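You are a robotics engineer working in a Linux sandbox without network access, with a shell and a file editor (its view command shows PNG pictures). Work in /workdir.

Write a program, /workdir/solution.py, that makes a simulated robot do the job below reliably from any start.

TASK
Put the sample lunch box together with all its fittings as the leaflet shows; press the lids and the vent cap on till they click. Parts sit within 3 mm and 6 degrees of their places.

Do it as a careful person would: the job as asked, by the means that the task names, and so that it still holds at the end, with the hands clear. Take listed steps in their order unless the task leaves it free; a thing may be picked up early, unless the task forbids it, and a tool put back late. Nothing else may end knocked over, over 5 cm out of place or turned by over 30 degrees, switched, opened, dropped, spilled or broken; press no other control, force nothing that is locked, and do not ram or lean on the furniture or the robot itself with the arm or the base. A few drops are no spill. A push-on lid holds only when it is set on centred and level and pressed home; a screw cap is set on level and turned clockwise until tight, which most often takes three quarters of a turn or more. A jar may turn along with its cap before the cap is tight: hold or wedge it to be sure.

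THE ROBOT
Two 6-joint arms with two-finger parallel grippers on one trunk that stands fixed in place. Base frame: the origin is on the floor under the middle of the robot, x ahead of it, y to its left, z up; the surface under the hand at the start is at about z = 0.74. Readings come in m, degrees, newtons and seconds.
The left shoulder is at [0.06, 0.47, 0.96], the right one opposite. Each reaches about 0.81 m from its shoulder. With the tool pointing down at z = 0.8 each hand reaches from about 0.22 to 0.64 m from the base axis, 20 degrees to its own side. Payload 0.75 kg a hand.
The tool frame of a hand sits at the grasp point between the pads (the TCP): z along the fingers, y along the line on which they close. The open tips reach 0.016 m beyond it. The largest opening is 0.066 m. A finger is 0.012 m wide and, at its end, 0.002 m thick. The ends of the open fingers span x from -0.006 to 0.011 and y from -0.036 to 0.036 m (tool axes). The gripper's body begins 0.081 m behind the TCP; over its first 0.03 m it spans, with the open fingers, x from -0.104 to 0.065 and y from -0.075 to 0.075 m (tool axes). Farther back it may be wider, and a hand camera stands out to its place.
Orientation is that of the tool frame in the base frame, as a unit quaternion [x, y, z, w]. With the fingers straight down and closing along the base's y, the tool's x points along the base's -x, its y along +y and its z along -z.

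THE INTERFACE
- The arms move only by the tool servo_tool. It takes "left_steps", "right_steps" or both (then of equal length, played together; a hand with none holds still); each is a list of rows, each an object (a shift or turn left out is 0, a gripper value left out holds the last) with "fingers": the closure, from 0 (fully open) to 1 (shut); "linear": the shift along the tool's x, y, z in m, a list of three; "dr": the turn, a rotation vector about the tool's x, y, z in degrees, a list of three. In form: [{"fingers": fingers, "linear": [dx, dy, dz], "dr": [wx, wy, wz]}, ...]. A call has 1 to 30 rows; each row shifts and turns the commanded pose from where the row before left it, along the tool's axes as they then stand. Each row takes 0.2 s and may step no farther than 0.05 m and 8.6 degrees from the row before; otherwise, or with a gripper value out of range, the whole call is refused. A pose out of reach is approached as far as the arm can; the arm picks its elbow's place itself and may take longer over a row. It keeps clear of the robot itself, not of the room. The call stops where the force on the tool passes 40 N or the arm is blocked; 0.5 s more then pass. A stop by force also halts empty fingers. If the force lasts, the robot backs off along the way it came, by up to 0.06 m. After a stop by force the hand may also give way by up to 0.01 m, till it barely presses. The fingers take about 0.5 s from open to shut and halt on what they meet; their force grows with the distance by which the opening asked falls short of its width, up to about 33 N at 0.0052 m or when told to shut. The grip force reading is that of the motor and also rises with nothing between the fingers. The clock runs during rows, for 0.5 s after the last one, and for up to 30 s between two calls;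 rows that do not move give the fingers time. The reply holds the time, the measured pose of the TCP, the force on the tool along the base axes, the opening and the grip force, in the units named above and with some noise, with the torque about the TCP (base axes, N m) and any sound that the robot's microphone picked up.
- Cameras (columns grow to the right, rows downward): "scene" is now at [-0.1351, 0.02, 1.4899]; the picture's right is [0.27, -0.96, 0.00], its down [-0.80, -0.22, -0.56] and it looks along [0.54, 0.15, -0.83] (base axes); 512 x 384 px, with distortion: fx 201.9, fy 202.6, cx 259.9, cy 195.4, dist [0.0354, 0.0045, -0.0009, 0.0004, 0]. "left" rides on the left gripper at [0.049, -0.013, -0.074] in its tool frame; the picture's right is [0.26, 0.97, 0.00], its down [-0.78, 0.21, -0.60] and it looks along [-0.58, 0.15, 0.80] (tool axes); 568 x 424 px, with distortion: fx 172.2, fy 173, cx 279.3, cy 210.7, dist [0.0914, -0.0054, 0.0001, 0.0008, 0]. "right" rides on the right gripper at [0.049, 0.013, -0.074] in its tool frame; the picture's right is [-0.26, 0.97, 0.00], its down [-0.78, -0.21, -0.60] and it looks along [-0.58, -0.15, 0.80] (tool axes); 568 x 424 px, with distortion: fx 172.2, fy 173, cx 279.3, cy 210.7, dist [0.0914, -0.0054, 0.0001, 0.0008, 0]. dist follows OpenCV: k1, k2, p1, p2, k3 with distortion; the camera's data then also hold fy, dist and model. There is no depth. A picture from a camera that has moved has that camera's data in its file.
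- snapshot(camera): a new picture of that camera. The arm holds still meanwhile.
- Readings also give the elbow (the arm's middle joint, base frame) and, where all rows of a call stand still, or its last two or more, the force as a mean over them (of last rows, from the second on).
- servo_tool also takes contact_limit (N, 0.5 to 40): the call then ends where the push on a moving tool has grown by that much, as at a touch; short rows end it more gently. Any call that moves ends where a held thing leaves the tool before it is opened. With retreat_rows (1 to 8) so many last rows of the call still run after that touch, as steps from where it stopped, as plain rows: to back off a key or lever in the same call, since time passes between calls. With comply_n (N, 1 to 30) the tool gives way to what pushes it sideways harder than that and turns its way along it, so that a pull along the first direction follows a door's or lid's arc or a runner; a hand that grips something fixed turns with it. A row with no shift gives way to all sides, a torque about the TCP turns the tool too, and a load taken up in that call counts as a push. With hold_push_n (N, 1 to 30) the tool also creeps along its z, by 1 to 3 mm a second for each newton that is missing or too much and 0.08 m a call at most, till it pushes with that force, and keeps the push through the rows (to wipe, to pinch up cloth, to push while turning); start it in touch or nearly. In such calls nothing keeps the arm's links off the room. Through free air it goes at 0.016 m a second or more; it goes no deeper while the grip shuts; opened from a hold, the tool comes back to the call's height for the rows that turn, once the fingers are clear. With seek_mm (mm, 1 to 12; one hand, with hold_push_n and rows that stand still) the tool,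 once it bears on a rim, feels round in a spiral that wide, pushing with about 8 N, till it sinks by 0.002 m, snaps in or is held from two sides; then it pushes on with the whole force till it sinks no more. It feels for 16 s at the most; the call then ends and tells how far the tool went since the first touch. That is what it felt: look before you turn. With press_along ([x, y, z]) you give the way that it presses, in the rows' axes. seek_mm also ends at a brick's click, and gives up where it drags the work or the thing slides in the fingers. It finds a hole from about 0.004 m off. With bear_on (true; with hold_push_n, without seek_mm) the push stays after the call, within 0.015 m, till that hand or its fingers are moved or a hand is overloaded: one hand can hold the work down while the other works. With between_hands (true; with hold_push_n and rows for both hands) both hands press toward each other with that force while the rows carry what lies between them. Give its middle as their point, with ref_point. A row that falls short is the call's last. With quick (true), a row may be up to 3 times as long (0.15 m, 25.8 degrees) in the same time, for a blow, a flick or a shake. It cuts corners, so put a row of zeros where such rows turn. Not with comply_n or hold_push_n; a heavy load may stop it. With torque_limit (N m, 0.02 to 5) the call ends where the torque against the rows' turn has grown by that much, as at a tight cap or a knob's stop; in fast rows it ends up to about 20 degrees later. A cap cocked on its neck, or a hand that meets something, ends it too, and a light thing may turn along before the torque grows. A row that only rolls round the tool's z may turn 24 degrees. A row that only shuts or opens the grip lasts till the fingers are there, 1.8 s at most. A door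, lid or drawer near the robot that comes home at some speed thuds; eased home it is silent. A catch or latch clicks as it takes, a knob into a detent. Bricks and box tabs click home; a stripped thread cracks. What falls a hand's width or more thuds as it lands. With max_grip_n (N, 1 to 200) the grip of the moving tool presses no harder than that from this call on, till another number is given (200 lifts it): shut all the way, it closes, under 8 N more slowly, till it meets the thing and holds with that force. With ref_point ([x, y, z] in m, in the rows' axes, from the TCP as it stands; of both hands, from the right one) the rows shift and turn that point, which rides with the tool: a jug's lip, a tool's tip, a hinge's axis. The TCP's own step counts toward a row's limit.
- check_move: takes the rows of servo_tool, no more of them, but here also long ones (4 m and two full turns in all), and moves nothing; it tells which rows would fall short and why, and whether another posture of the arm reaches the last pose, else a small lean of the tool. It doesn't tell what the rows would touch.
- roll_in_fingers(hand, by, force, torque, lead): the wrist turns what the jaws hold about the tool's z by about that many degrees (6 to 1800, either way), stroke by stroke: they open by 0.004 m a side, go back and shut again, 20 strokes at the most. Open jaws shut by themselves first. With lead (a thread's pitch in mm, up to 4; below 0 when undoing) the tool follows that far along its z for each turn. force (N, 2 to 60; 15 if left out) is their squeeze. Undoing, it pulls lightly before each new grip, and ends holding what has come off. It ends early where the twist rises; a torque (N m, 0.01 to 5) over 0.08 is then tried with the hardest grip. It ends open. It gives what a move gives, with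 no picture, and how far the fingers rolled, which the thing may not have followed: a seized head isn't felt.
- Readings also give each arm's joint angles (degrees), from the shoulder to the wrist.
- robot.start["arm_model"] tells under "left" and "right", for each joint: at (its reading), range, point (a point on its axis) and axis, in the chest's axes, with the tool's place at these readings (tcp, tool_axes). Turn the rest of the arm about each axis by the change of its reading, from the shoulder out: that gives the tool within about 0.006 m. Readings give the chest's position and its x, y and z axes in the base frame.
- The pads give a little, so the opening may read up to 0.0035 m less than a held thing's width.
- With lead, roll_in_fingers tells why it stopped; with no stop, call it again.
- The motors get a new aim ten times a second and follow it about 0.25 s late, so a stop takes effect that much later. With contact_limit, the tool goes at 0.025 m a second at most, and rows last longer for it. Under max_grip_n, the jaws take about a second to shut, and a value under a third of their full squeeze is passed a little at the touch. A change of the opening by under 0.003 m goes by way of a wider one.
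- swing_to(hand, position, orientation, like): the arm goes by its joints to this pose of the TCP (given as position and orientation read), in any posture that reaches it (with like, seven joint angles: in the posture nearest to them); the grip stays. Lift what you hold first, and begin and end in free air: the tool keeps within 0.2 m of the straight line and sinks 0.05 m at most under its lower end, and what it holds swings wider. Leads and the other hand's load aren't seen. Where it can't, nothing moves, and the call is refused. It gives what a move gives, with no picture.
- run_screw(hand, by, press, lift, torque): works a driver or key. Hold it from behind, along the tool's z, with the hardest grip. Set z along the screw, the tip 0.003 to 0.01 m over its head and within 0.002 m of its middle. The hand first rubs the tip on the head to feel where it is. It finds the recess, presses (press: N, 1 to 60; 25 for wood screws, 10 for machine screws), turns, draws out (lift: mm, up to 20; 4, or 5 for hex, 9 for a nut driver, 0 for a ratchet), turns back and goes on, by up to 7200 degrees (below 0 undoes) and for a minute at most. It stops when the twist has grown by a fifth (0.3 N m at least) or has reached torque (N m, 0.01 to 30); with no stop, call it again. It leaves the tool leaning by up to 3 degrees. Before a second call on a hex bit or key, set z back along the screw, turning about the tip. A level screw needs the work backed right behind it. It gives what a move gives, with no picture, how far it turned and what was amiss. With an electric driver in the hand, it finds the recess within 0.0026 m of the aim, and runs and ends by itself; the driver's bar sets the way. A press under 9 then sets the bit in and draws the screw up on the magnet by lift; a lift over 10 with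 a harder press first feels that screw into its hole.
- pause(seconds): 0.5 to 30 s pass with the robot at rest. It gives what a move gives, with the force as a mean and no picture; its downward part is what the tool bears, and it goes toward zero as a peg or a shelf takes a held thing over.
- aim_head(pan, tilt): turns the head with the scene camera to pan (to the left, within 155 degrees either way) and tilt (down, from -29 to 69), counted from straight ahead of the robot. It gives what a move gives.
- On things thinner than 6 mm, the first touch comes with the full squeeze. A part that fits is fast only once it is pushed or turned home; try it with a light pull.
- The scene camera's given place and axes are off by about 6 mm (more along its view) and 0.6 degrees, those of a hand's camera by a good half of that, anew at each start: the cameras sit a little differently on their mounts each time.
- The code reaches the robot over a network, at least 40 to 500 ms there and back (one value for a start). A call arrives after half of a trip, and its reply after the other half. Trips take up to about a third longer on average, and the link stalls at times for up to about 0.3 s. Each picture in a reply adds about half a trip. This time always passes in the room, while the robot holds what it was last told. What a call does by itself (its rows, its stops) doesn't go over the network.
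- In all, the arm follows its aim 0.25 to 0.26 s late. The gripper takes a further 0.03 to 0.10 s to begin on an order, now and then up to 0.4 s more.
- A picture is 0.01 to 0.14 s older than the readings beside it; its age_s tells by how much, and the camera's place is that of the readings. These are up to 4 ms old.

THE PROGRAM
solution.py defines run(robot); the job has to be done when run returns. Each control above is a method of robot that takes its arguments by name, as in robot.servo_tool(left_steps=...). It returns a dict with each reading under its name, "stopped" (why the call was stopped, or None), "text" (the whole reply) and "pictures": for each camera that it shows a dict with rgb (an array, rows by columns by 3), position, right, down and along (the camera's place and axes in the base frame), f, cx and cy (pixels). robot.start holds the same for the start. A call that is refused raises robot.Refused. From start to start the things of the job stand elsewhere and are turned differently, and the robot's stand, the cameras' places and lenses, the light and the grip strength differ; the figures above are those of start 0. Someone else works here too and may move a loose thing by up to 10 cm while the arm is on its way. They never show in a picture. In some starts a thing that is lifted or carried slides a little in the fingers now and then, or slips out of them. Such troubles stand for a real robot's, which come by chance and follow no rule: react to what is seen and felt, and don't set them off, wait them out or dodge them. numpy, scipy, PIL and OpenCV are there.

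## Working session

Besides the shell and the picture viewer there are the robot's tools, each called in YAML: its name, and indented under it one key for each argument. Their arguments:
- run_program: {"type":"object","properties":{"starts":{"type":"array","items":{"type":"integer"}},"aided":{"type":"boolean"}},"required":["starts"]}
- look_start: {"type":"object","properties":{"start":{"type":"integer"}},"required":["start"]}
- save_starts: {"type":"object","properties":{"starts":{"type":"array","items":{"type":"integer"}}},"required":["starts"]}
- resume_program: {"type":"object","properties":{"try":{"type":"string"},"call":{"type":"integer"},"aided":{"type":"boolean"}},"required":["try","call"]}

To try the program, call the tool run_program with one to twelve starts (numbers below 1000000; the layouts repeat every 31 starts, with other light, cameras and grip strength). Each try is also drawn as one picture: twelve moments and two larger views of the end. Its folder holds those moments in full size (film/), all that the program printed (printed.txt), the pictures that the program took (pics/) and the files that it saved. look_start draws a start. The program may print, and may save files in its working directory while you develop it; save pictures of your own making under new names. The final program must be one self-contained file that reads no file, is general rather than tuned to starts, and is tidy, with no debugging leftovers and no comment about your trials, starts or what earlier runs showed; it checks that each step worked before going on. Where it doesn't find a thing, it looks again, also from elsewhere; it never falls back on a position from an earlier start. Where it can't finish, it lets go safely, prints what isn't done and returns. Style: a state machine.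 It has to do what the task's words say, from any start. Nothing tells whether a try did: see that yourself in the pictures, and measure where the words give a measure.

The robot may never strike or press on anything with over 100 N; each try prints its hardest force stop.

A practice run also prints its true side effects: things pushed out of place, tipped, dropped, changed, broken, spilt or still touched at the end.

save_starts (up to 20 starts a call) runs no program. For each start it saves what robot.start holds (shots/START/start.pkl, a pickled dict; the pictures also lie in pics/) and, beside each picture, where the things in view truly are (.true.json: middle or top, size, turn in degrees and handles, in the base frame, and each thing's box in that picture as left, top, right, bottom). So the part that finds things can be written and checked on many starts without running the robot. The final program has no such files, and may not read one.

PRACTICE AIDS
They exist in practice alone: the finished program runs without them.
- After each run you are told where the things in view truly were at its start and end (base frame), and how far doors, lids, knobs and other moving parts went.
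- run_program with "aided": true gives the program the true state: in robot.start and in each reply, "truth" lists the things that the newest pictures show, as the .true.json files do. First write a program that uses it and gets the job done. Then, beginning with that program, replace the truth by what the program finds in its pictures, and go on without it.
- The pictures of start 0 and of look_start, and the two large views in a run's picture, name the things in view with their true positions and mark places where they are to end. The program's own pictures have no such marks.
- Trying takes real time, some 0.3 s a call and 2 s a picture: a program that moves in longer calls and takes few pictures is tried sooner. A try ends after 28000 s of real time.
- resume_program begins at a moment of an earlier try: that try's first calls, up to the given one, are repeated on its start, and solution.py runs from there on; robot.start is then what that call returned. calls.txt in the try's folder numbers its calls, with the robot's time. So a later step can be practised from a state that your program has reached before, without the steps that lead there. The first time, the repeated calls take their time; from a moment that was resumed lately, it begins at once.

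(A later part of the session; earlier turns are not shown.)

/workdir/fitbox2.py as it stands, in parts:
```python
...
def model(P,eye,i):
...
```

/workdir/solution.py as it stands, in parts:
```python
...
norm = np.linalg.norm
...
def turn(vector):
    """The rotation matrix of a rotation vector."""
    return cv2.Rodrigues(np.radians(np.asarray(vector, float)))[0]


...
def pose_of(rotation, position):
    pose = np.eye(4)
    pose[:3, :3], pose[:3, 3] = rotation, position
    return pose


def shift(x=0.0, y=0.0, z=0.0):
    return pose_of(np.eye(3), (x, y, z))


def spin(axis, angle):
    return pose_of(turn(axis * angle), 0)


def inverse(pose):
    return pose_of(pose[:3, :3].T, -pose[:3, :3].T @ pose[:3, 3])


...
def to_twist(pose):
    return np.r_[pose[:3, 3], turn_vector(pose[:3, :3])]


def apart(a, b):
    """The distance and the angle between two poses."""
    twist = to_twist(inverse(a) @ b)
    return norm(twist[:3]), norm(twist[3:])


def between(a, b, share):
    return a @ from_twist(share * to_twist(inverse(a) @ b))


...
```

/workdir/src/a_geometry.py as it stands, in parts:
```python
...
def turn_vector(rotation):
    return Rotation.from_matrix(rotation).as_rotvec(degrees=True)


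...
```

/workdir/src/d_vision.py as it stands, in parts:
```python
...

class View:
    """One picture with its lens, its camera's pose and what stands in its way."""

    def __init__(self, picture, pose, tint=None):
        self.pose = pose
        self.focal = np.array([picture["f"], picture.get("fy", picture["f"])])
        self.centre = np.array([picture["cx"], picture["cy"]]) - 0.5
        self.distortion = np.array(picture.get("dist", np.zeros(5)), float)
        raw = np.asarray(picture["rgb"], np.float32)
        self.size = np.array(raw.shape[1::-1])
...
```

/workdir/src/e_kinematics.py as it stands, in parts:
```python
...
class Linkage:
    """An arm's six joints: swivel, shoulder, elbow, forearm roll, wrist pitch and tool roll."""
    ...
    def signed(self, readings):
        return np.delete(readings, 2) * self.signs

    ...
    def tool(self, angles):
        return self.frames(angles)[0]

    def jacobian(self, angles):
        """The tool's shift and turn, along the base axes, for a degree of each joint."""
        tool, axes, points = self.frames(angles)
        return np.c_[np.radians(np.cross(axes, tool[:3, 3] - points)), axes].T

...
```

```bash
cd /workdir; cat > fric.py <<'E'
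exec(open('core.py').read())
import matplotlib; matplotlib.use('Agg')
E
python3 -c "import matplotlib; print(matplotlib.__version__)"; cat > fric.py <<'E'
exec(open('core.py').read())
np.set_printoptions(precision=2)
log=pickle.load(open('runs/007_start3/log.pkl','rb')); st=pickle.load(open('shots/3/start.pkl','rb'))
for h,q,r,k in log[:60]:
    K=Linkage(st['arm_model'][h],st['chest position'])
    m=K.signed(np.array(r[h+'_joint angles'])); J=K.jacobian(m)
    tau=np.degrees(J[:3].T)@np.array(r[h+'_force'])/1000+J[3:].T@np.array(r[h+'_wrist_torque'])
    if k=='swing': q0=q
    print(h[0],k[0],q-q0,m-q,tau)
E
python3 fric.py
```

```text
l s [0. 0. 0. 0. 0. 0.] [-0.21  0.46 -0.11 -0.37  0.4   0.06] [ 0.34 -2.13 -1.91  0.08 -0.46 -0.15]
l m [ 0.44 -0.74 -1.47 -3.09  2.    2.64] [-0.45  1.2   1.26  0.13 -0.2  -0.28] [-0.51  2.14  2.51 -0.3   0.88 -0.04]
l p [ 0.44 -0.74 -1.47 -3.09  2.    2.64] [-0.45  1.2   1.16  0.03 -0.2  -0.18] [ 0.02  2.25  2.46 -0.11  0.81 -0.05]
l m [ 0.34  0.73  0.14  2.78  2.02 -3.18] [-0.25  0.33  0.35 -0.35 -0.12  0.35] [-0.34 -1.26 -0.11 -0.12  0.39  0.07]
l p [ 0.34  0.73  0.14  2.78  2.02 -3.18] [-0.25  0.53  0.35 -0.25  0.08  0.25] [ 0.17 -1.12  0.08  0.06  0.46  0.05]
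l m [ 1.14 -1.49  0.73 -2.08  2.32  0.27] [-0.35  1.76  0.06  0.21  0.08 -0.2 ] [-0.91 -0.14 -3.71 -0.16 -2.59 -0.04]
l p [ 1.14 -1.49  0.73 -2.08  2.32  0.27] [-0.35  1.76  0.06  0.11  0.08 -0.2 ] [-0.38  0.61 -2.22 -0.03 -1.94 -0.04]
l m [-0.64 -0.25 -1.51 -2.4   1.09  0.94] [ 0.33  0.51  0.7  -0.16  0.51 -0.08] [ 0.66  0.68  3.64  0.1   2.35 -0.04]
l p [-0.64 -0.25 -1.51 -2.4   1.09  0.94] [ 0.33  0.61  0.6  -0.16  0.51 -0.08] [ 0.32  1.04  3.75 -0.02  2.27 -0.02]
l m [ 0.37 -0.37  1.59  3.08  1.19  0.96] [-0.18  0.74 -0.2  -0.44  0.31 -0.  ] [-0.25 -1.61 -1.89 -0.12 -0.65 -0.16]
l p [ 0.37 -0.37  1.59  3.08  1.19  0.96] [-0.18  0.74 -0.1  -0.44  0.21  0.1 ] [-0.08 -1.37 -1.74 -0.05 -0.64 -0.13]
l m [ 0.6  -0.36 -1.17  1.42  0.16 -1.21] [-0.41  0.72  0.86  0.22  0.24  0.38] [-0.07  1.03  3.33 -0.15  2.09  0.12]
l p [ 0.6  -0.36 -1.17  1.42  0.16 -1.21] [-0.31  0.82  0.76 -0.08  0.14  0.18] [-0.16  0.98  2.83 -0.1   1.71  0.14]
l m [-0.05  1.25  1.39 -0.91  0.46 -1.14] [ 0.34  0.42  0.    0.04 -0.06  0.1 ] [-0.05 -2.17 -1.87  0.2  -0.38  0.02]
l p [-0.05  1.25  1.39 -0.91  0.46 -1.14] [ 0.34  0.42  0.2  -0.06 -0.06  0.1 ] [ 0.14 -1.28 -1.36  0.22 -0.38  0.05]
l m [ 0.3  -0.52 -0.35  2.5  -1.75  0.79] [-0.01  1.88  1.04 -0.16  0.45 -0.23] [ 0.    2.33  1.47 -0.34  0.16 -0.14]
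l p [ 0.3  -0.52 -0.35  2.5  -1.75  0.79] [-0.01  1.78  0.94 -0.06  0.45 -0.23] [ 0.06  2.24  1.19 -0.32 -0.03 -0.18]
l m [-1.33  1.06  0.92 -1.67  2.41 -2.83] [ 0.42  0.2   0.37 -0.1  -0.21  0.49] [ 0.85 -1.19 -0.73  0.47 -0.1   0.11]
l p [-1.33  1.06  0.92 -1.67  2.41 -2.83] [ 0.32  0.4   0.37 -0.1   0.19  0.49] [ 0.76 -0.48  0.45  0.33  0.51  0.08]
l m [-0.52 -1.12 -0.16  1.9  -1.72 -2.87] [-0.38  1.88  0.85 -0.16  0.02  0.13] [-0.14  1.51 -0.6  -0.03 -0.99  0.04]
l p [-0.52 -1.12 -0.16  1.9  -1.72 -2.87] [-0.38  1.78  0.85 -0.06 -0.18  0.13] [-0.34  1.24 -0.88 -0.1  -1.08  0.  ]
l m [-0.31 -0.96 -1.31  0.51 -1.29  1.1 ] [-0.4   1.63  1.3  -0.18 -0.11 -0.04] [-0.22  2.7   2.12 -0.25  0.49 -0.07]
l p [-0.31 -0.96 -1.31  0.51 -1.29  1.1 ] [-0.2   1.53  1.1  -0.28 -0.11  0.06] [-0.31  2.1   1.83 -0.3   0.49 -0.1 ]
l m [-0.96  1.41 -0.43 -2.52  0.83  2.73] [ 0.35  0.55  0.22  0.16 -0.03 -0.47] [ 0.62 -0.31  1.01  0.19  0.83 -0.06]
l p [-0.96  1.41 -0.43 -2.52  0.83  2.73] [ 0.35  0.65  0.22  0.16 -0.03 -0.47] [ 0.28 -0.17  1.02  0.1   0.78 -0.02]
l m [-0.19  1.45 -0.   -0.48  0.77  3.17] [-0.42  0.61 -0.01 -0.29  0.13 -0.21] [ 0.19 -0.34  0.42 -0.09  0.39 -0.13]
l p [-0.19  1.45 -0.   -0.48  0.77  3.17] [-0.32  0.71 -0.01 -0.19  0.23 -0.21] [-0.29 -1.11 -0.05 -0.3   0.36 -0.17]
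l m [ 1.44 -0.13  0.82 -0.02  0.19  1.83] [-0.24  2.09 -0.33 -0.25  0.51  0.53] [-0.79  0.22 -3.04 -0.08 -2.3   0.05]
l p [ 1.44 -0.13  0.82 -0.02  0.19  1.83] [-0.24  1.99 -0.33 -0.25  0.51  0.43] [-0.79 -0.01 -3.42 -0.15 -2.47  0.07]
l m [-0.27  0.75  0.68  2.77 -2.46  1.47] [ 0.26  1.11  0.12 -0.23  0.16  0.2 ] [-0.34 -0.89 -2.61  0.08 -1.47  0.04]
l p [-0.27  0.75  0.68  2.77 -2.46  1.47] [ 0.26  1.11  0.12 -0.23  0.16  0.2 ] [ 0.33 -0.78 -2.38  0.33 -1.32  0.1 ]
l m [ 1.37  1.5  -1.55  2.33  3.08  2.93] [-0.28  0.37  1.35  0.01 -0.48 -0.26] [ 0.15  0.93  3.64 -0.26  2.25 -0.07]
l p [ 1.37  1.5  -1.55  2.33  3.08  2.93] [-0.28  0.37  1.25  0.01 -0.18 -0.26] [ 0.48  0.71  3.52 -0.12  2.25 -0.1 ]
l m [-1.12  1.51  1.25  2.06 -0.13 -1.71] [ 0.32  0.65 -0.36 -0.03  0.53  0.38] [-0.21 -1.99 -1.7   0.24 -0.37  0.14]
l p [-1.12  1.51  1.25  2.06 -0.13 -1.71] [ 0.32  0.75 -0.36 -0.03  0.43  0.28] [ 0.45 -2.01 -1.66  0.47 -0.29  0.13]
l m [ 0.97  1.36 -0.75  0.25 -0.37  2.76] [-0.27  0.91  0.94  0.18  0.07 -0.5 ] [ 0.3   1.75  3.27 -0.13  1.66 -0.06]
l p [ 0.97  1.36 -0.75  0.25 -0.37  2.76] [-0.27  0.91  0.84  0.18  0.07 -0.5 ] [-0.57  1.36  2.94 -0.44  1.54 -0.06]
l m [-1.47  0.74  0.37 -3.02  1.4  -3.1 ] [ 0.16  1.52 -0.17  0.25 -0.1   0.16] [-0.03 -0.67 -2.87  0.18 -1.92  0.08]
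l p [-1.47  0.74  0.37 -3.02  1.4  -3.1 ] [ 0.16  1.52  0.03 -0.05 -0.    0.16] [-0.17 -0.35 -2.69  0.13 -1.85  0.04]
l m [ 0.83  0.04  1.37 -2.78  2.18 -2.77] [-0.03  1.72  0.32 -0.29 -0.18  0.14] [ 0.04 -0.08 -3.65  0.02 -2.54 -0.08]
l p [ 0.83  0.04  1.37 -2.78  2.18 -2.77] [-0.03  1.62  0.42 -0.29 -0.18  0.14] [-0.53  0.17 -3.23 -0.19 -2.33 -0.09]
l m [-0.5  -0.22  1.49  0.4  -1.54 -1.65] [ 0.59  1.79  0.3  -0.37  0.04  0.12] [ 0.04  0.05 -3.42  0.07 -2.41 -0.09]
l p [-0.5  -0.22  1.49  0.4  -1.54 -1.65] [ 0.49  1.69  0.3  -0.37 -0.06  0.12] [-0.04  0.13 -3.09  0.01 -2.22 -0.11]
l m [ 1.24 -0.88 -1.2  -1.35  0.55  0.35] [-0.45  1.74  1.29  0.29 -0.05 -0.38] [-0.13  2.92  1.94 -0.16  0.16 -0.02]
l p [ 1.24 -0.88 -1.2  -1.35  0.55  0.35] [-0.45  1.64  1.19  0.19  0.05 -0.38] [-0.31  2.43  1.32 -0.21 -0.07 -0.07]
l m [ 0.99  0.19 -0.68 -0.56  2.04  0.81] [-0.2   0.57  0.67 -0.21 -0.04 -0.15] [ 0.03  0.2   1.25 -0.23  0.78 -0.13]
l p [ 0.99  0.19 -0.68 -0.56  2.04  0.81] [-0.1   0.57  0.57 -0.11 -0.04 -0.15] [ 0.01 -0.18  0.67 -0.19  0.63 -0.14]
l m [ 1.47 -0.42  0.17  0.6   2.23 -2.27] [-0.48  1.18  0.22 -0.17 -0.23  0.33] [-0.17 -0.86 -2.89  0.1  -1.71  0.04]
l p [ 1.47 -0.42  0.17  0.6   2.23 -2.27] [-0.48  1.18  0.22 -0.17 -0.23  0.33] [-0.43 -1.01 -2.84  0.06 -1.61  0.1 ]
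l m [-0.3   1.31 -1.46  2.07 -0.54  2.11] [ 0.49  0.35  1.25 -0.33  0.04 -0.05] [ 0.35  1.15  3.9  -0.33  2.47 -0.14]
l p [-0.3   1.31 -1.46  2.07 -0.54  2.11] [ 0.39  0.35  1.15 -0.23  0.04  0.05] [ 0.71  0.88  3.47 -0.15  2.28 -0.12]
l s [0. 0. 0. 0. 0. 0.] [-0.28  1.46 -0.15  0.1   0.18  0.52] [-0.54  0.05 -2.83 -0.02 -1.76  0.16]
l m [-1.57 -0.43 -1.35  0.98 -1.45  1.3 ] [ 0.19  1.3   1.2   0.02 -0.07 -0.57] [ 0.52  2.13  1.49  0.06  0.13 -0.12]
l p [-1.57 -0.43 -1.35  0.98 -1.45  1.3 ] [ 0.19  1.2   1.1   0.12 -0.07 -0.57] [ 0.4   1.68  1.44 -0.01  0.29 -0.14]
l m [ 1.42 -1.19  1.17 -2.82 -0.76 -0.45] [-0.6   1.56 -0.21  0.32  0.05  0.17] [-0.17 -0.19 -3.14  0.02 -1.94  0.11]
l p [ 1.42 -1.19  1.17 -2.82 -0.76 -0.45] [-0.5   1.36  0.09  0.02 -0.15  0.17] [-0.52  0.16 -3.15 -0.17 -1.98  0.08]
l m [-0.04  1.52  0.88 -1.22 -1.47  2.32] [ 0.46  0.24  0.37 -0.28 -0.14 -0.1 ] [ 0.36 -1.06 -0.76 -0.07  0.06 -0.16]
l p [-0.04  1.52  0.88 -1.22 -1.47  2.32] [ 0.46  0.24  0.47 -0.18 -0.14 -0.1 ] [ 0.47 -1.1  -0.92  0.01 -0.05 -0.14]
l m [ 1.22  0.03 -0.5   3.17 -1.18 -2.03] [-0.5   1.53  1.05 -0.17 -0.34  0.25] [-0.44  2.09  1.85 -0.23  0.23  0.05]
l p [ 1.22  0.03 -0.5   3.17 -1.18 -2.03] [-0.4   1.33  0.95 -0.07 -0.24  0.25] [-0.32  1.82  1.63 -0.19  0.22  0.06]Traceback (most recent call last):
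  File "<string>", line 1, in <module>
    import matplotlib; print(matplotlib.__version__)
    ^^^^^^^^^^^^^^^^^
ModuleNotFoundError: No module named 'matplotlib'
```

```bash
cd /workdir; cat > fric.py <<'E'
exec(open('core.py').read())
np.set_printoptions(precision=2)
log=pickle.load(open('runs/007_start3/log.pkl','rb')); st=pickle.load(open('shots/3/start.pkl','rb'))
def meas(K,h,r):
    m=K.signed(np.array(r[h+'_joint angles'])); J=K.jacobian(m); T=K.tool(m)
    e=np.r_[1000*np.array(r[h+'_position'])-T[:3,3],turn_vector(Rotation.from_quat(r[h+'_orientation']).as_matrix()@T[:3,:3].T)]
    W=1/np.array([.1,.1,.1,.05,.05,.05])
    d=np.linalg.lstsq(np.r_[J*W[:,None],np.eye(6)/0.04],np.r_[e*W,np.zeros(6)],rcond=None)[0]
    tau=np.degrees(J[:3].T)@np.array(r[h+'_force'])/1000+J[3:].T@np.array(r[h+'_wrist_torque'])
    return m+d,tau,e
for hh in ('left','right'):
    K=Linkage(st['arm_model'][hh],st['chest position'])
    L=[(q,)+meas(K,h,r)+(k,r['time']) for h,q,r,k in log if h==hh]
    print('e std',np.std([l[3] for l in L],0),np.mean([l[3] for l in L],0))
    for b in range(3):
        S=L[51*b:51*b+51]
        Q=np.array([l[0] for l in S]);M=np.array([l[1] for l in S]);TA=np.array([l[2] for l in S])
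        print(hh,Q[0], np.diff([l[5] for l in S[:6]]))
        for j in range(6):
            mv=(M[1::2,j]-M[0:-1:2,j]); e=(M-Q)[1::2,j]; e2=(M-Q)[2::2,j]
            up=mv>0.15; dn=mv<-0.15
            cr=np.polyfit(e,e2-e,1)
            print('  j',j,'up %.2f±%.2f (%d) dn %.2f±%.2f (%d) | creep slope %.2f zero %.2f res %.3f'%(e[up].mean(),e[up].std(),up.sum(),e[dn].mean(),e[dn].std(),dn.sum(),cr[0],-cr[1]/cr[0],np.std(e2-e-np.polyval(cr,e))))
print(log[1][2]['text'])
print(st['pictures']['left']['position'],st['pictures']['left']['right'])
E
python3 fric.py
```

```text
e std [0.27 0.26 0.3  0.07 0.06 0.07] [ 0.13  0.02  0.06  0.01 -0.02  0.04]
left [-48.89  25.84  85.11   8.47  62.7  -52.36] [1.  1.6 1.1 1.6 1. ]
  j 0 up -0.28±0.12 (9) dn 0.38±0.11 (7) | creep slope -0.06 zero 0.15 res 0.030
  j 1 up 0.45±0.14 (5) dn 1.84±0.14 (7) | creep slope -0.11 zero 1.17 res 0.041
  j 2 up 0.04±0.26 (11) dn 1.05±0.22 (9) | creep slope -0.13 zero 0.35 res 0.046
  j 3 up -0.26±0.10 (11) dn 0.09±0.15 (13) | creep slope -0.33 zero -0.12 res 0.069
  j 4 up -0.14±0.16 (10) dn 0.25±0.21 (10) | creep slope -0.22 zero 0.18 res 0.100
  j 5 up -0.20±0.18 (14) dn 0.32±0.13 (9) | creep slope -0.13 zero -0.02 res 0.056
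left [-23.62   9.24 116.85   0.    53.92 -93.62] [1.  1.7 1.1 1.6 1.1]
  j 0 up -0.35±0.14 (10) dn 0.40±0.10 (10) | creep slope -0.09 zero -0.01 res 0.032
  j 1 up 0.33±0.10 (8) dn 1.37±0.15 (8) | creep slope -0.11 zero 0.61 res 0.040
  j 2 up -0.11±0.19 (10) dn 0.85±0.12 (10) | creep slope -0.19 zero 0.53 res 0.063
  j 3 up -0.27±0.18 (10) dn 0.07±0.13 (14) | creep slope -0.38 zero -0.10 res 0.090
  j 4 up 0.01±0.11 (9) dn 0.13±0.18 (14) | creep slope -0.32 zero -0.06 res 0.102
  j 5 up -0.20±0.24 (11) dn 0.38±0.24 (13) | creep slope -0.03 zero 0.43 res 0.059
left [-30.81  37.22  78.4    1.26  24.38  -1.77] [1.1 1.6 1.1 1.6 1. ]
  j 0 up -0.24±0.10 (8) dn 0.27±0.10 (9) | creep slope -0.07 zero -0.02 res 0.016
  j 1 up 0.51±0.03 (6) dn 2.21±0.10 (5) | creep slope -0.07 zero 1.18 res 0.037
  j 2 up 0.15±0.15 (8) dn 1.16±0.17 (8) | creep slope -0.16 zero 0.60 res 0.067
  j 3 up -0.22±0.39 (13) dn 0.13±0.29 (12) | creep slope -0.13 zero -0.09 res 0.088
  j 4 up 0.13±0.22 (10) dn 0.23±0.15 (14) | creep slope -0.05 zero 0.68 res 0.064
  j 5 up -0.17±0.29 (8) dn 0.30±0.47 (15) | creep slope -0.05 zero 0.37 res 0.092
e std [0.27 0.26 0.3  0.06 0.07 0.06] [ 0.16  0.02  0.07  0.03 -0.03 -0.04]
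right [48.89 25.85 85.1  -8.47 62.69 52.36] [1.1 1.6 1.1 1.6 1. ]
  j 0 up -0.33±0.09 (10) dn 0.24±0.13 (8) | creep slope -0.07 zero -0.09 res 0.010
  j 1 up 0.51±0.14 (4) dn 1.92±0.09 (3) | creep slope -0.03 zero 0.93 res 0.013
  j 2 up -0.10±0.26 (8) dn 0.97±0.15 (7) | creep slope -0.14 zero 0.23 res 0.064
  j 3 up -0.04±0.11 (12) dn 0.31±0.18 (11) | creep slope -0.48 zero 0.08 res 0.080
  j 4 up 0.02±0.15 (13) dn 0.37±0.20 (8) | creep slope -0.30 zero 0.27 res 0.097
  j 5 up -0.35±0.14 (11) dn 0.17±0.19 (12) | creep slope -0.06 zero -0.35 res 0.062
right [ 23.62   9.25 116.84   0.    53.9  -46.38] [1.  1.6 1.1 1.6 1. ]
  j 0 up -0.32±0.10 (8) dn 0.35±0.08 (9) | creep slope -0.05 zero -0.02 res 0.022
  j 1 up 0.27±0.10 (9) dn 1.27±0.07 (6) | creep slope -0.07 zero 0.63 res 0.037
  j 2 up -0.14±0.12 (10) dn 0.87±0.11 (10) | creep slope -0.18 zero 0.42 res 0.045
  j 3 up -0.22±0.18 (11) dn 0.10±0.13 (11) | creep slope -0.15 zero -0.13 res 0.056
  j 4 up -0.08±0.14 (13) dn 0.29±0.22 (12) | creep slope -0.23 zero -0.03 res 0.058
  j 5 up -0.20±0.21 (10) dn 0.11±0.09 (12) | creep slope -0.18 zero -0.08 res 0.039
right [30.81 37.24 78.39 -1.26 24.38  1.77] [1.1 1.6 1.  1.7 1. ]
  j 0 up -0.25±0.09 (9) dn 0.25±0.11 (9) | creep slope -0.09 zero -0.04 res 0.017
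  j 1 up 0.39±0.06 (5) dn 2.13±0.11 (4) | creep slope -0.06 zero 1.18 res 0.025
  j 2 up 0.15±0.21 (8) dn 1.18±0.10 (8) | creep slope -0.12 zero 0.41 res 0.044
  j 3 up -0.15±0.33 (13) dn 0.16±0.34 (11) | creep slope -0.13 zero 0.19 res 0.131
  j 4 up 0.05±0.16 (11) dn 0.32±0.21 (14) | creep slope -0.20 zero 0.34 res 0.083
  j 5 up -0.13±0.42 (13) dn 0.07±0.27 (12) | creep slope -0.12 zero 0.04 res 0.127
time: 2.4
left_position: [0.3893, 0.1184, 0.8959]
left_orientation: [0.01, 0.998, -0.001, 0.059]
left_force: [-4.0, 2.6, -4.0]
left_wrist_torque: [-0.03, -0.09, 0.04]
left_grip_width: 0.066
left_grip_force: 0.0
left_joint angles: [48.9, 26.3, 0.0, 84.9, -5.5, 64.5, 50.0]
left_elbow: [0.1822, 0.33, 1.2031]
right_position: [0.3116, -0.1684, 1.0855]
right_orientation: [-0.002, 1.0, -0.007, -0.006]
right_force: [2.6, 2.0, 1.3]
right_wrist_torque: [-0.04, 0.09, 0.02]
right_grip_width: 0.066
right_grip_force: 0.0
right_joint angles: [50.1, 7.6, 0.0, 75.6, 0.1, 97.9, 49.9]
right_elbow: [0.123, -0.3941, 1.249]
left joints allow a turn about the tool's z of: [220.0, -120.0]
chest position: [-0.0001, -0.0, 0.9599]
chest axes: [[1.0, 0.0, 0.0], [0.0, 1.0, 0.0], [0.0, 0.0, 1.0]]
head pan, tilt: [1.5, 55.6]
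[0.29 0.1  1.1 ] [-0.25  0.97  0.02]
```

```bash
cd /workdir; cat >> fric.py <<'E'
print('-----')
for hh in ('left','right'):
    K=Linkage(st['arm_model'][hh],st['chest position'])
    L=[(q,meas(K,h,r)[0],r,k) for h,q,r,k in log if h==hh]
    for b in range(3):
        S=[l for l in L[51*b:51*b+51] if l[3]!='swing']
        A=[];y=[];A2=[];y2=[]
        for q,m,r,k in S:
            J=K.jacobian(m); J[:3]=np.degrees(J[:3])/1000
            G=np.linalg.inv(J.T)
            A.append(np.c_[G[:3]*np.radians(m-q),np.eye(3)]); y.append(r[hh+'_force'])
            A2.append(np.c_[G[3:]*np.radians(m-q),np.eye(3)]); y2.append(r[hh+'_wrist_torque'])
        for A,y in((A,y),(A2,y2)):
            A=np.vstack(A);y=np.concatenate(y); x=np.linalg.lstsq(A,y,rcond=None)[0]; print(hh,b,x,np.std(y-A@x),np.std(y))
E
python3 fric.py | sed -n '/-----/,$p'
```

```text
-----
left 0 [  28.5   166.74  108.22  614.5  -113.34   16.8    -2.99    3.04    4.82] 1.7788232302534466 4.773847318696129
left 0 [-6.26  4.    1.08  8.22  0.33  7.58 -0.02 -0.02  0.02] 0.06879320755352526 0.08067008257230324
left 1 [ 37.8  145.62 136.91 136.3  -58.75  -4.43  -1.12   0.36   4.67] 1.4313559763280506 3.827643081003708
left 1 [ 1.74  7.01  0.22  4.6   1.93  3.28  0.   -0.05  0.  ] 0.07554048260193663 0.08269324841444635
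left 2 [  63.32  141.04  113.66  -21.54 -112.5    10.1    -1.41    0.85    6.08] 1.7540154207311485 4.812094438899645
left 2 [ 1.8  -5.3  -6.87 -0.15  4.09  0.42 -0.02 -0.07 -0.02] 0.08730159660029435 0.09486636214521282
right 0 [  48.11  128.04  107.47 -205.17  -85.55   22.     -2.64   -2.89    4.33] 1.9608860900234044 3.833533270148223
right 0 [ 0.23 -5.22 -2.6   9.68 11.71  6.05 -0.01 -0.04 -0.01] 0.07104952849751317 0.08845629178049212
right 1 [ 41.71 175.66 140.69 295.62 -17.23   7.9   -2.    -1.     5.24] 1.2022183323013733 3.9760728810668895
right 1 [ 1.41 -6.34 -6.38  7.31  8.55  5.54 -0.    0.01 -0.  ] 0.06966085928465662 0.08774954257557256
right 2 [ 57.73 145.53 120.48 -12.5  -41.08   2.29  -0.69  -0.24   5.46] 1.6951033474108204 5.143330568156526
right 2 [ -1.28 -13.42  -1.55   0.3    5.97   0.21  -0.02   0.02  -0.01] 0.08963090481167328 0.09830792892177563
```

```bash
cd /workdir; cat >> fric.py <<'E'
print('======')
for hh in ('left','right'):
    K=Linkage(st['arm_model'][hh],st['chest position'])
    L=[(q,meas(K,h,r)[0],r,k) for h,q,r,k in log if h==hh]
    for b in range(3):
      for kk in ('move','pause'):
        S=[l for l in L[51*b:51*b+51] if l[3]==kk]
        A=[];y=[]
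        for q,m,r,k in S:
            J=K.jacobian(m); J[:3]=np.degrees(J[:3])/1000
            G=np.linalg.pinv(J[:3].T)
            A.append(np.c_[(G*np.radians(m-q))[:,:5],np.eye(3)]); y.append(r[hh+'_force'])
        A=np.vstack(A);y=np.concatenate(y); x=np.linalg.lstsq(A,y,rcond=None)[0]; print(hh,b,kk,x,np.std(y-A@x),np.std(y))
E
python3 fric.py | sed -n '/======/,$p'
```

```text
======
left 0 move [ 39.75 186.97 285.81 -19.9  233.52   0.88  -1.2    6.55] 2.683452468226313 4.936316935620007
left 0 pause [ 53.19 188.28 305.47 -18.01 309.15   1.21  -1.52   6.5 ] 2.4659369125462356 4.60564214367069
left 1 move [ 47.39 139.94 264.94  84.53 117.49   1.54  -0.74   4.8 ] 1.9824004754620828 3.956463066932383
left 1 pause [ 50.84 143.22 306.74   8.51 187.96   2.51  -1.19   4.79] 1.7962969191934395 3.6939291938109604
left 2 move [ 67.53 163.29 219.29  51.85 184.46  -0.17   0.15   4.79] 1.811472744042233 5.018241214697524
left 2 pause [ 84.39 172.05 194.67 140.68 234.02  -0.77   0.59   5.1 ] 1.9129160072986937 4.596641479263843
right 0 move [ 53.46 165.86 284.46 -22.58 194.69   0.15   0.26   5.48] 2.2506615623614348 4.110992526818257
right 0 pause [ 59.42 168.   258.8  121.69 252.53   0.24   0.14   5.52] 1.965431330783595 3.534005973710602
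right 1 move [ 56.2  148.37 278.61  78.12  35.26   1.08   0.48   4.92] 1.9858389074505722 4.130213876625116
right 1 pause [ 32.45 159.26 303.15  -9.79  45.51   1.6    0.34   5.57] 1.8010210235415214 3.8149646860168387
right 2 move [ 66.93 158.61 232.07 154.96 101.4    1.07   0.86   4.68] 1.8646906966333139 5.253714706968987
right 2 pause [ 82.79 164.9  240.14 197.02 201.42   1.61   1.1    4.47] 1.8947587230187088 5.029727450093317
```

```bash
cd /workdir; ls shots/0 shots/0/pics; python3 - <<'E'
import json,glob,collections
names=collections.Counter()
for s in range(31):
    d={}
    for f in glob.glob(f'shots/{s}/pics/*.true.json'):
        j=json.load(open(f)); 
        for t in (j if isinstance(j,list) else j.get('things',j.get('truth'))): d[t['name']]=t
    names.update(d.keys())
    if s==5:
        for n,t in d.items(): print(n,t.get('centre') or t.get('top'),t.get('size'),t.get('yaw'))
print(names)
E
python3 - <<'E'
import cv2,numpy as np
ims=[cv2.imread(f'/workdir/shots/{s}/pics/000_scene.png') for s in (5,9,12,26)]
ims=[cv2.resize(i[60:330,40:490],None,fx=1.7,fy=1.7,interpolation=cv2.INTER_CUBIC) for i in ims]
cv2.imwrite('/workdir/v/a.png',np.vstack([np.hstack(ims[:2]),np.hstack(ims[2:])]))
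E
```

```text
shots/0:
pics
start.pkl

shots/0/pics:
000_left.json
000_left.png
000_left.true.json
000_right.json
000_right.png
000_right.true.json
000_scene.json
000_scene.png
000_scene.true.json
sample lunch box [0.476, -0.032, 0.771] [0.19, 0.126, 0.062] -90.0
grooved divider [0.522, 0.132, 0.744] [0.119, 0.009, 0.035] -38.0
short divider [0.321, 0.167, 0.762] [0.097, 0.004, 0.035] -99.0
orange sauce pot [0.333, -0.183, 0.754] [0.036, 0.036, 0.028] 81.0
purple sauce pot [0.316, -0.323, 0.754] [0.036, 0.036, 0.028] 36.0
cutlery rest [0.6, 0.243, 0.744] [0.182, 0.056, 0.009] 174.0
thick spoon [0.332, -0.018, 0.746] [0.139, 0.022, 0.013] -90.0
thick fork [0.378, -0.059, 0.746] [0.14, 0.021, 0.013] -96.0
orange pot lid [0.51, -0.188, 0.746] [0.041, 0.041, 0.012] -165.0
purple pot lid [0.413, -0.185, 0.746] [0.041, 0.041, 0.012] -7.0
lunch box lid [0.638, -0.119, 0.757] [0.197, 0.133, 0.035] -87.0
vent cap [0.368, -0.237, 0.748] [0.02, 0.02, 0.016] -156.0
yuan sign [0.465, -0.367, 0.78] [0.038, 0.008, 0.07] -90.0
nine numeral [0.465, -0.423, 0.78] [0.038, 0.008, 0.071] -90.0
two numeral [0.385, -0.367, 0.78] [0.038, 0.008, 0.071] -90.0
seven numeral [0.385, -0.423, 0.78] [0.038, 0.008, 0.07] -90.0
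Counter({'sample lunch box': 31, 'grooved divider': 31, 'short divider': 31, 'orange sauce pot': 31, 'purple sauce pot': 31, 'cutlery rest': 31, 'thick spoon': 31, 'thick fork': 31, 'orange pot lid': 31, 'purple pot lid': 31, 'lunch box lid': 31, 'vent cap': 31, 'two numeral': 31, 'seven numeral': 31, 'yuan sign': 31, 'divider holder': 18, 'nine numeral': 13})
```

View /workdir/v/a.png

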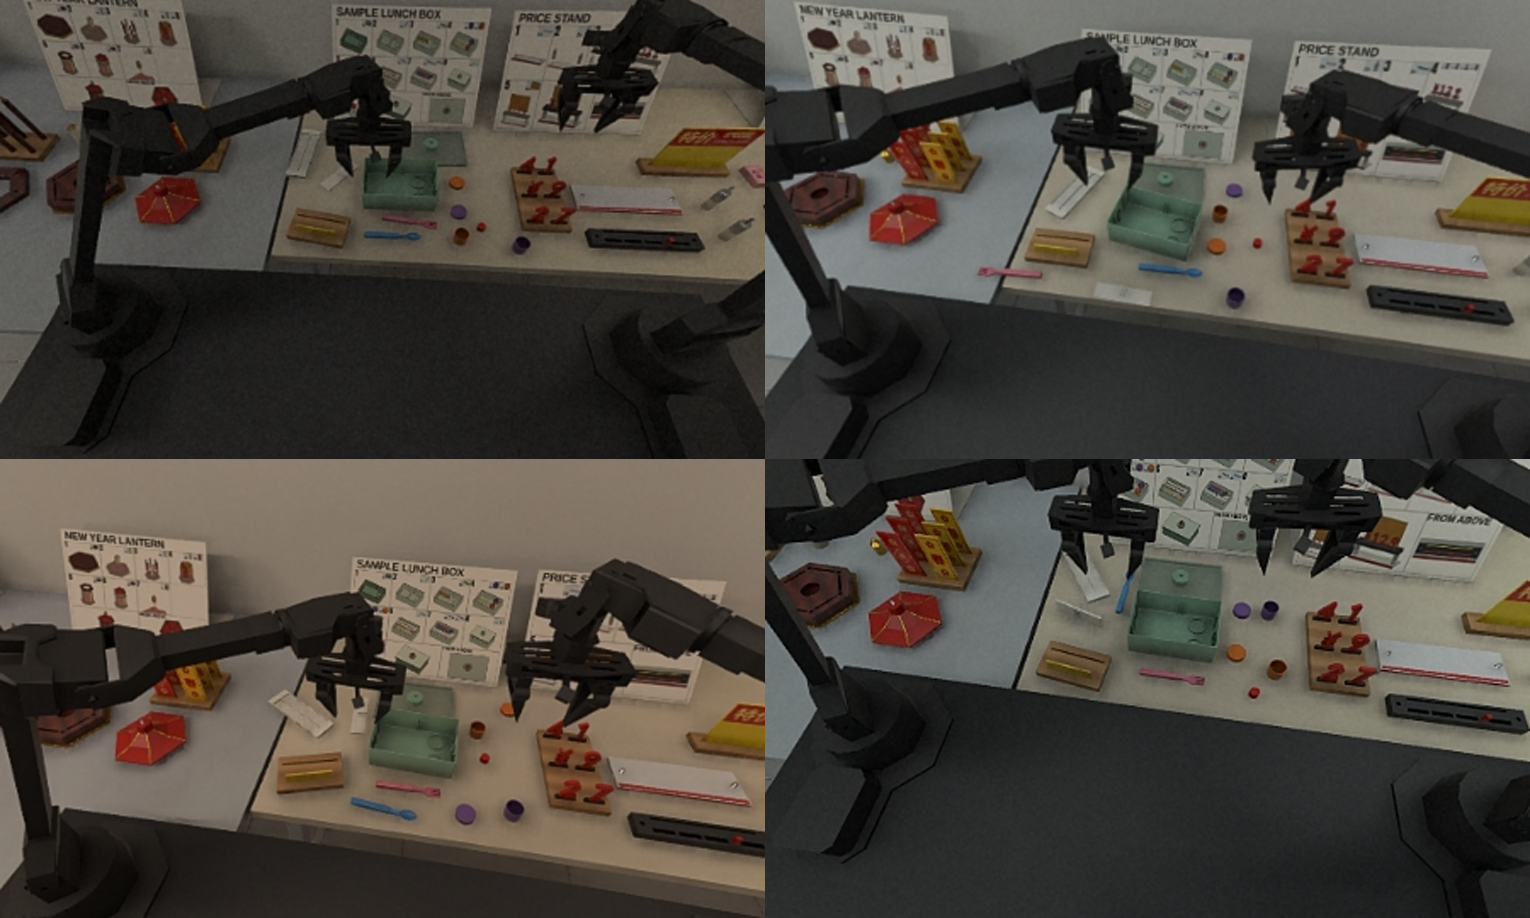

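```bash
cd /workdir; cat > src/e_kinematics.py <<'E'


# ---------------------------------------------------------------- kinematics

class Linkage:
    """An arm's six joints: swivel, shoulder, elbow, forearm roll, wrist pitch and tool roll."""

    LOW = np.array([-150, -80, 31, -150, 14, -166])
    HIGH = np.array([150, 75, 155, 150, 118, 166])

    def __init__(self, model, chest):
        points = 1000 * np.array(model["point"])
        side = model["axis"][0][2]
        self.signs = np.array([side, 1, 1, side, 1, side])
        angles = self.signed(model["at"])
        self.shoulder = 1000 * np.array(chest) + points[1]
        self.upper = (turn(Z * angles[0]) @ turn(Y * angles[1])).T @ (points[3] - points[1]) * (1, 0, 1)
        self.fore = norm(points[5] - points[3])
        self.hand = norm(1000 * np.array(model["tcp"]) - points[5])

    def signed(self, readings):
        return np.delete(readings, 2) * self.signs

    def frames(self, angles):
        """The tool's pose, and each joint's axis and a point on it."""
        rotation, rotations = np.eye(3), []
        for axis, angle in zip((Z, Y, Y, Z, Y, Z), angles):
            rotation = rotation @ turn(axis * angle)
            rotations.append(rotation)
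        elbow = self.shoulder + rotations[1] @ self.upper
        wrist = elbow + rotations[2][:, 2] * self.fore
        axes = np.array([r[:, i] for r, i in zip(rotations, (2, 1, 1, 2, 1, 2))])
        points = np.array([self.shoulder, self.shoulder, elbow, wrist, wrist, wrist])
        return pose_of(rotation, wrist + rotation[:, 2] * self.hand), axes, points

    def tool(self, angles):
        return self.frames(angles)[0]

    def jacobian(self, angles):
        """The tool's shift and turn, along the base axes, for a degree of each joint."""
        tool, axes, points = self.frames(angles)
        return np.c_[np.radians(np.cross(axes, tool[:3, 3] - points)), axes].T

    def angles(self, tools):
        """The joint angles for one or many tool poses; out of reach, the elbow comes out straight."""
        x, y, z = np.moveaxis(tools[..., :3, 3] - tools[..., :3, 2] * self.hand - self.shoulder, -1, 0)
        upper, crook = norm(self.upper), np.arctan2(self.upper[0], self.upper[2])
        stretch = (x * x + y * y + z * z - upper ** 2 - self.fore ** 2) / (2 * upper * self.fore)
        bend = np.arccos(np.clip(stretch, -1, 1))
        swivel = np.arctan2(y, x)
        slope = np.arctan2(np.hypot(x, y), z) - np.arctan2(self.fore * np.sin(bend), upper + self.fore * np.cos(bend))
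        across = np.stack([-np.sin(swivel), np.cos(swivel), 0 * swivel], -1)
        along = np.cross(across, Z) * np.sin(slope + bend)[..., None] + Z * np.cos(slope + bend)[..., None]
        rest = np.stack([np.cross(across, along), across, along], -2) @ tools[..., :3, :3]
        return np.degrees(np.stack([swivel, slope - crook, bend + crook, np.arctan2(rest[..., 1, 2], rest[..., 0, 2]),
                                    np.arccos(np.clip(rest[..., 2, 2], -1, 1)),
                                    np.arctan2(rest[..., 2, 1], -rest[..., 2, 0])], -1))

    def margin(self, angles):
        """How far the nearest joint limit is."""
        return np.minimum(angles - self.LOW, self.HIGH - angles).min(-1)

    def lags(self, angles):
        """Where friction and weight leave each joint, from its command, as it falls and as it rises."""
        tool, axes, points = self.frames(angles)
        outward = np.cross(axes[1], Z)
        shoulder, elbow = ((tool[:3, 3] + points[3]) / 2 - points[1:3]) @ outward / 1000
        return np.array([[0.31, 3.87 * shoulder, 3.5 * elbow, 0.22, 0.3, 0.3],
                         [-0.31, 0.88 * shoulder, 2.9 * elbow - 0.85, -0.22, -0.1, -0.3]])
E
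cat > src/f_arm.py <<'E'


# ---------------------------------------------------------------- the arms

WIDEST = 66.0


class Trouble(Exception):
    """A step has not worked."""


class Arm:
    """Moves one arm by true poses, making up for its joints' offsets and friction."""

    STIFFNESS = np.array([50, 150, 125, 30, 25, 10]) * np.pi / 180

    def __init__(self, robot, side):
        self.robot, self.side = robot, side
        self.linkage = Linkage(robot.start["arm_model"][side], robot.start["chest position"])
        self.offsets = np.zeros(6)
        self.learned = np.zeros((2, 6))
        self.command = None
        self.sounds = []
        self.read(robot.start)
        self.given_mount = inverse(self.pose) @ camera_pose(robot.start["pictures"][side])
        self.mount = self.given_mount

    def read(self, reply):
        side = self.side
        rough = self.linkage.signed(np.array(reply[side + "_joint angles"]))
        tool = self.linkage.tool(rough)
        rotation = Rotation.from_quat(reply[side + "_orientation"]).as_matrix()
        miss = np.r_[1000 * np.array(reply[side + "_position"]) - tool[:3, 3], turn_vector(rotation @ tool[:3, :3].T)]
        jacobian = self.linkage.jacobian(rough)
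        self.angles = rough + np.linalg.solve(jacobian.T @ jacobian + 4 * np.eye(6), jacobian.T @ miss)
        self.opening = 1000 * reply[side + "_grip_width"]
        self.force = np.array(reply[side + "_force"])
        self.reply = reply

    @property
    def pose(self):
        return self.linkage.tool(self.angles + self.offsets)

    def angles_for(self, poses):
        return self.linkage.angles(poses) - self.offsets

    def swing(self, angles):
        """A move by the joints, after which the command is known exactly."""
        command = self.linkage.tool(angles - self.linkage.lags(angles).mean(0))
        self.read(self.robot.swing_to(hand=self.side, position=(command[:3, 3] / 1000).tolist(),
                                      orientation=Rotation.from_matrix(command[:3, :3]).as_quat().tolist()))
        self.command = command

    def send(self, commands, opening=None, **options):
        """Plays commanded joint angles as rows."""
        poses = [self.command]
        for angles in commands:
            start, goal = poses[-1], self.linkage.tool(angles)
            count = int(max(np.array(apart(start, goal)) / (48, 8.4))) + 1
            poses += [between(start, goal, (i + 1) / count) for i in range(count)]
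        twists = [to_twist(inverse(a) @ b) for a, b in zip(poses, poses[1:])]
        rows = [{"linear": (twist[:3] / 1000).tolist(), "dr": twist[3:].tolist()} for twist in twists]
        if opening is not None:
            rows[0]["fingers"] = float(np.clip(1 - opening / WIDEST, 0, 1))
        for first in range(0, len(rows), 30):
            self.read(self.robot.servo_tool(**{self.side + "_steps": rows[first:first + 30]}, **options))
        self.command = poses[-1]

    def follow(self, path, opening=None, learn=True):
        """Goes through joint angles, one row each, and comes to rest in the middle of the friction band."""
        commands, before = [], self.angles
        for angles in path:
            lags = self.linkage.lags(angles) + self.learned
            rising = np.clip(0.5 + (angles - before) * len(path) / 0.08, 0, 1)
            commands.append(angles - lags[0] * (1 - rising) - lags[1] * rising)
            before = angles
        self.send(commands + 2 * commands[-1:] + [before - lags.mean(0)], opening)
        if learn:
            miss = np.clip(self.angles - before, -0.25, 0.25)
            self.learned = np.clip(self.learned + 0.7 * miss * np.array([1 - rising, rising]) ** 2, -0.7, 0.7)

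    def line(self, goal, pace=20.0, **options):
        """Goes straight to a pose, by `pace` mm a row."""
        start = self.pose
        distance, angle = apart(start, goal)
        count = int(max(distance, 5 * angle) / pace) + 2
        shares = np.linspace(0, 1, count + 1)[1:]
        shares = (shares + np.sin(shares * np.pi / 2) ** 2) / 2
        self.follow([self.angles_for(between(start, goal, share)) for share in shares], **options)
E
cat >> src/d_vision.py <<'E'
E
python3 - <<'E'
s=open('/workdir/src/d_vision.py').read()
s=s.replace('''class View:
''','''def camera_pose(picture):
    left, _, right = np.linalg.svd(np.array([picture["right"], picture["down"], picture["along"]], float).T)
    return pose_of(left @ right, 1000 * np.array(picture["position"]))


class View:
''')
open('/workdir/src/d_vision.py','w').write(s)
E
mkdir -p exp; cat > exp/t1.py <<'E'

np.set_printoptions(precision=2,suppress=True,linewidth=170)
import pickle
def run(robot):
    rng=np.random.default_rng(0); out=open('out.txt','w'); log=[]
    def P(*a): print(*a,file=out,flush=True)
    L,R=Arm(robot,'left'),Arm(robot,'right')
    R.swing(R.angles_for(shift(330,-470,1020)@spin(Y,180)))
    a=L
    def err(G): T=a.pose; return np.r_[T[:3,3]-G[:3,3],turn_vector(T[:3,:3]@G[:3,:3].T)]
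    for G in (shift(400,120,900)@spin(Y,170),shift(480,60,880)@spin(Z,70)@spin(Y,180),shift(600,150,900)@spin(Z,-10)@spin(Y,140)):
        a.swing(a.angles_for(G)); P('swing',err(G),a.angles)
        for dz in (-25,-40,-47,-50,-50,-50):
            H=shift(0,0,dz)@G; a.line(H); P(dz,err(H),a.reply['stopped'])
        for i in range(3):
            H=shift(*rng.normal(size=3)*1.5)@H@spin(Z,rng.normal())
            for k in range(2): a.line(H); P('small',k,err(H))
        a.read(robot.pause(seconds=3)); P('pause',err(H),a.learned.ravel())
    # pressing on the table
    G=shift(560,330,790)@spin(Y,180); a.swing(a.angles_for(shift(0,0,100)@G)); a.line(G,opening=0)
    for z in (765,758,754,750,745,740,735,730,725,720,715,710,705):
        G[2,3]=z; q=a.angles_for(G); c=q-a.linkage.lags(q).mean(0); a.send([c,c,c]); P(z,a.pose[:3,3],a.angles-q,a.force,a.reply['stopped']); log.append((c,a.angles,a.force,a.reply['left_wrist_torque']))
        if a.reply['stopped']: P(a.reply['text']); break
    c0=a.command
    G[2,3]=800; q=a.angles_for(G); a.send([q]*3); P('up',a.pose[:3,3],a.angles-q,a.linkage.lags(q))
    pickle.dump(log,open('log.pkl','wb'))
E
cat > mk.sh <<'E'
#!/bin/bash
cd /workdir; cat src/[a-y]_*.py "$@" > solution.py; python3 -c "import solution"
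E
chmod +x mk.sh; ./mk.sh exp/t1.py; python3 - <<'E'
import json,glob
for s in (3,):
    d={}
    for f in glob.glob(f'/workdir/shots/{s}/pics/*.true.json'):
        j=json.load(open(f)); 
        for t in (j if isinstance(j,list) else j.get('things',j.get('truth'))): d[t['name']]=t
    for n,t in d.items(): print(n,t.get('centre'),t.get('yaw'))
E
```

```text
sample lunch box [0.43, 0.06, 0.771] -90.0
grooved divider [0.388, 0.222, 0.744] 171.0
short divider [0.256, 0.275, 0.762] -89.0
orange sauce pot [0.349, -0.088, 0.754] -151.0
purple sauce pot [0.425, -0.086, 0.754] 115.0
cutlery rest [0.565, 0.29, 0.744] 95.0
thick spoon [0.406, -0.171, 0.746] -13.0
thick fork [0.304, 0.073, 0.746] -109.0
orange pot lid [0.268, -0.192, 0.746] 141.0
purple pot lid [0.542, -0.082, 0.746] -23.0
lunch box lid [0.57, 0.06, 0.757] -90.0
vent cap [0.572, -0.149, 0.748] -131.0
divider holder [0.278, 0.275, 0.748] -89.0
two numeral [0.335, -0.267, 0.78] -90.0
yuan sign [0.415, -0.267, 0.78] -90.0
seven numeral [0.335, -0.323, 0.78] -90.0
```

```bash
cd /workdir; sed -i 's/shift(560,330,790)/shift(485,240,790)/' exp/t1.py; ./mk.sh exp/t1.py
```

```text
(no output)
```

run_program:
  starts: [3]

```text
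start 3: the program ran to its end; ended at 94 s after 54 calls; force stops 1, the hardest at 40 N; side effects: none; picture: runs/008_start3/film.png
truly, at the start (base frame, m): sample lunch box middle [0.43, 0.06, 0.771], turned -90.0 degrees; grooved divider middle [0.388, 0.222, 0.744], turned 171.0 degrees; short divider middle [0.256, 0.275, 0.762], turned -89.0 degrees; orange sauce pot middle [0.349, -0.088, 0.754], turned -151.0 degrees; purple sauce pot middle [0.425, -0.086, 0.754], turned 115.0 degrees; cutlery rest middle [0.565, 0.29, 0.744], turned 95.0 degrees; thick spoon middle [0.406, -0.171, 0.746], turned -13.0 degrees; thick fork middle [0.304, 0.073, 0.746], turned -109.0 degrees; orange pot lid middle [0.268, -0.192, 0.746], turned 141.0 degrees; purple pot lid middle [0.542, -0.082, 0.746], turned -23.0 degrees; lunch box lid middle [0.57, 0.06, 0.757], turned -90.0 degrees; vent cap middle [0.572, -0.149, 0.748], turned -131.0 degrees; divider holder middle [0.278, 0.275, 0.748], turned -89.0 degrees; two numeral middle [0.335, -0.267, 0.78], turned -90.0 degrees; yuan sign middle [0.415, -0.267, 0.78], turned -90.0 degrees; seven numeral middle [0.335, -0.323, 0.78], turned -90.0 degrees
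truly, at the end (base frame, m): sample lunch box middle [0.43, 0.06, 0.771], turned -90.0 degrees; grooved divider middle [0.388, 0.222, 0.744], turned 171.0 degrees; short divider middle [0.256, 0.275, 0.762], turned -89.0 degrees; orange sauce pot middle [0.349, -0.088, 0.754], turned -151.0 degrees; purple sauce pot middle [0.425, -0.086, 0.754], turned 115.0 degrees; cutlery rest middle [0.565, 0.29, 0.744], turned 95.0 degrees; thick spoon middle [0.406, -0.171, 0.746], turned -13.0 degrees; thick fork middle [0.304, 0.073, 0.746], turned -109.0 degrees; orange pot lid middle [0.268, -0.192, 0.746], turned 141.0 degrees; purple pot lid middle [0.542, -0.082, 0.746], turned -23.0 degrees; lunch box lid middle [0.57, 0.06, 0.757], turned -90.0 degrees; vent cap middle [0.572, -0.149, 0.748], turned -131.0 degrees; divider holder middle [0.278, 0.275, 0.748], turned -89.0 degrees; numeral rail middle [0.3, -0.51, 0.758], turned -90.0 degrees; seven numeral middle [0.335, -0.323, 0.78], turned -90.0 degrees; price stand base middle [0.425, -0.51, 0.751], turned -90.0 degrees
```

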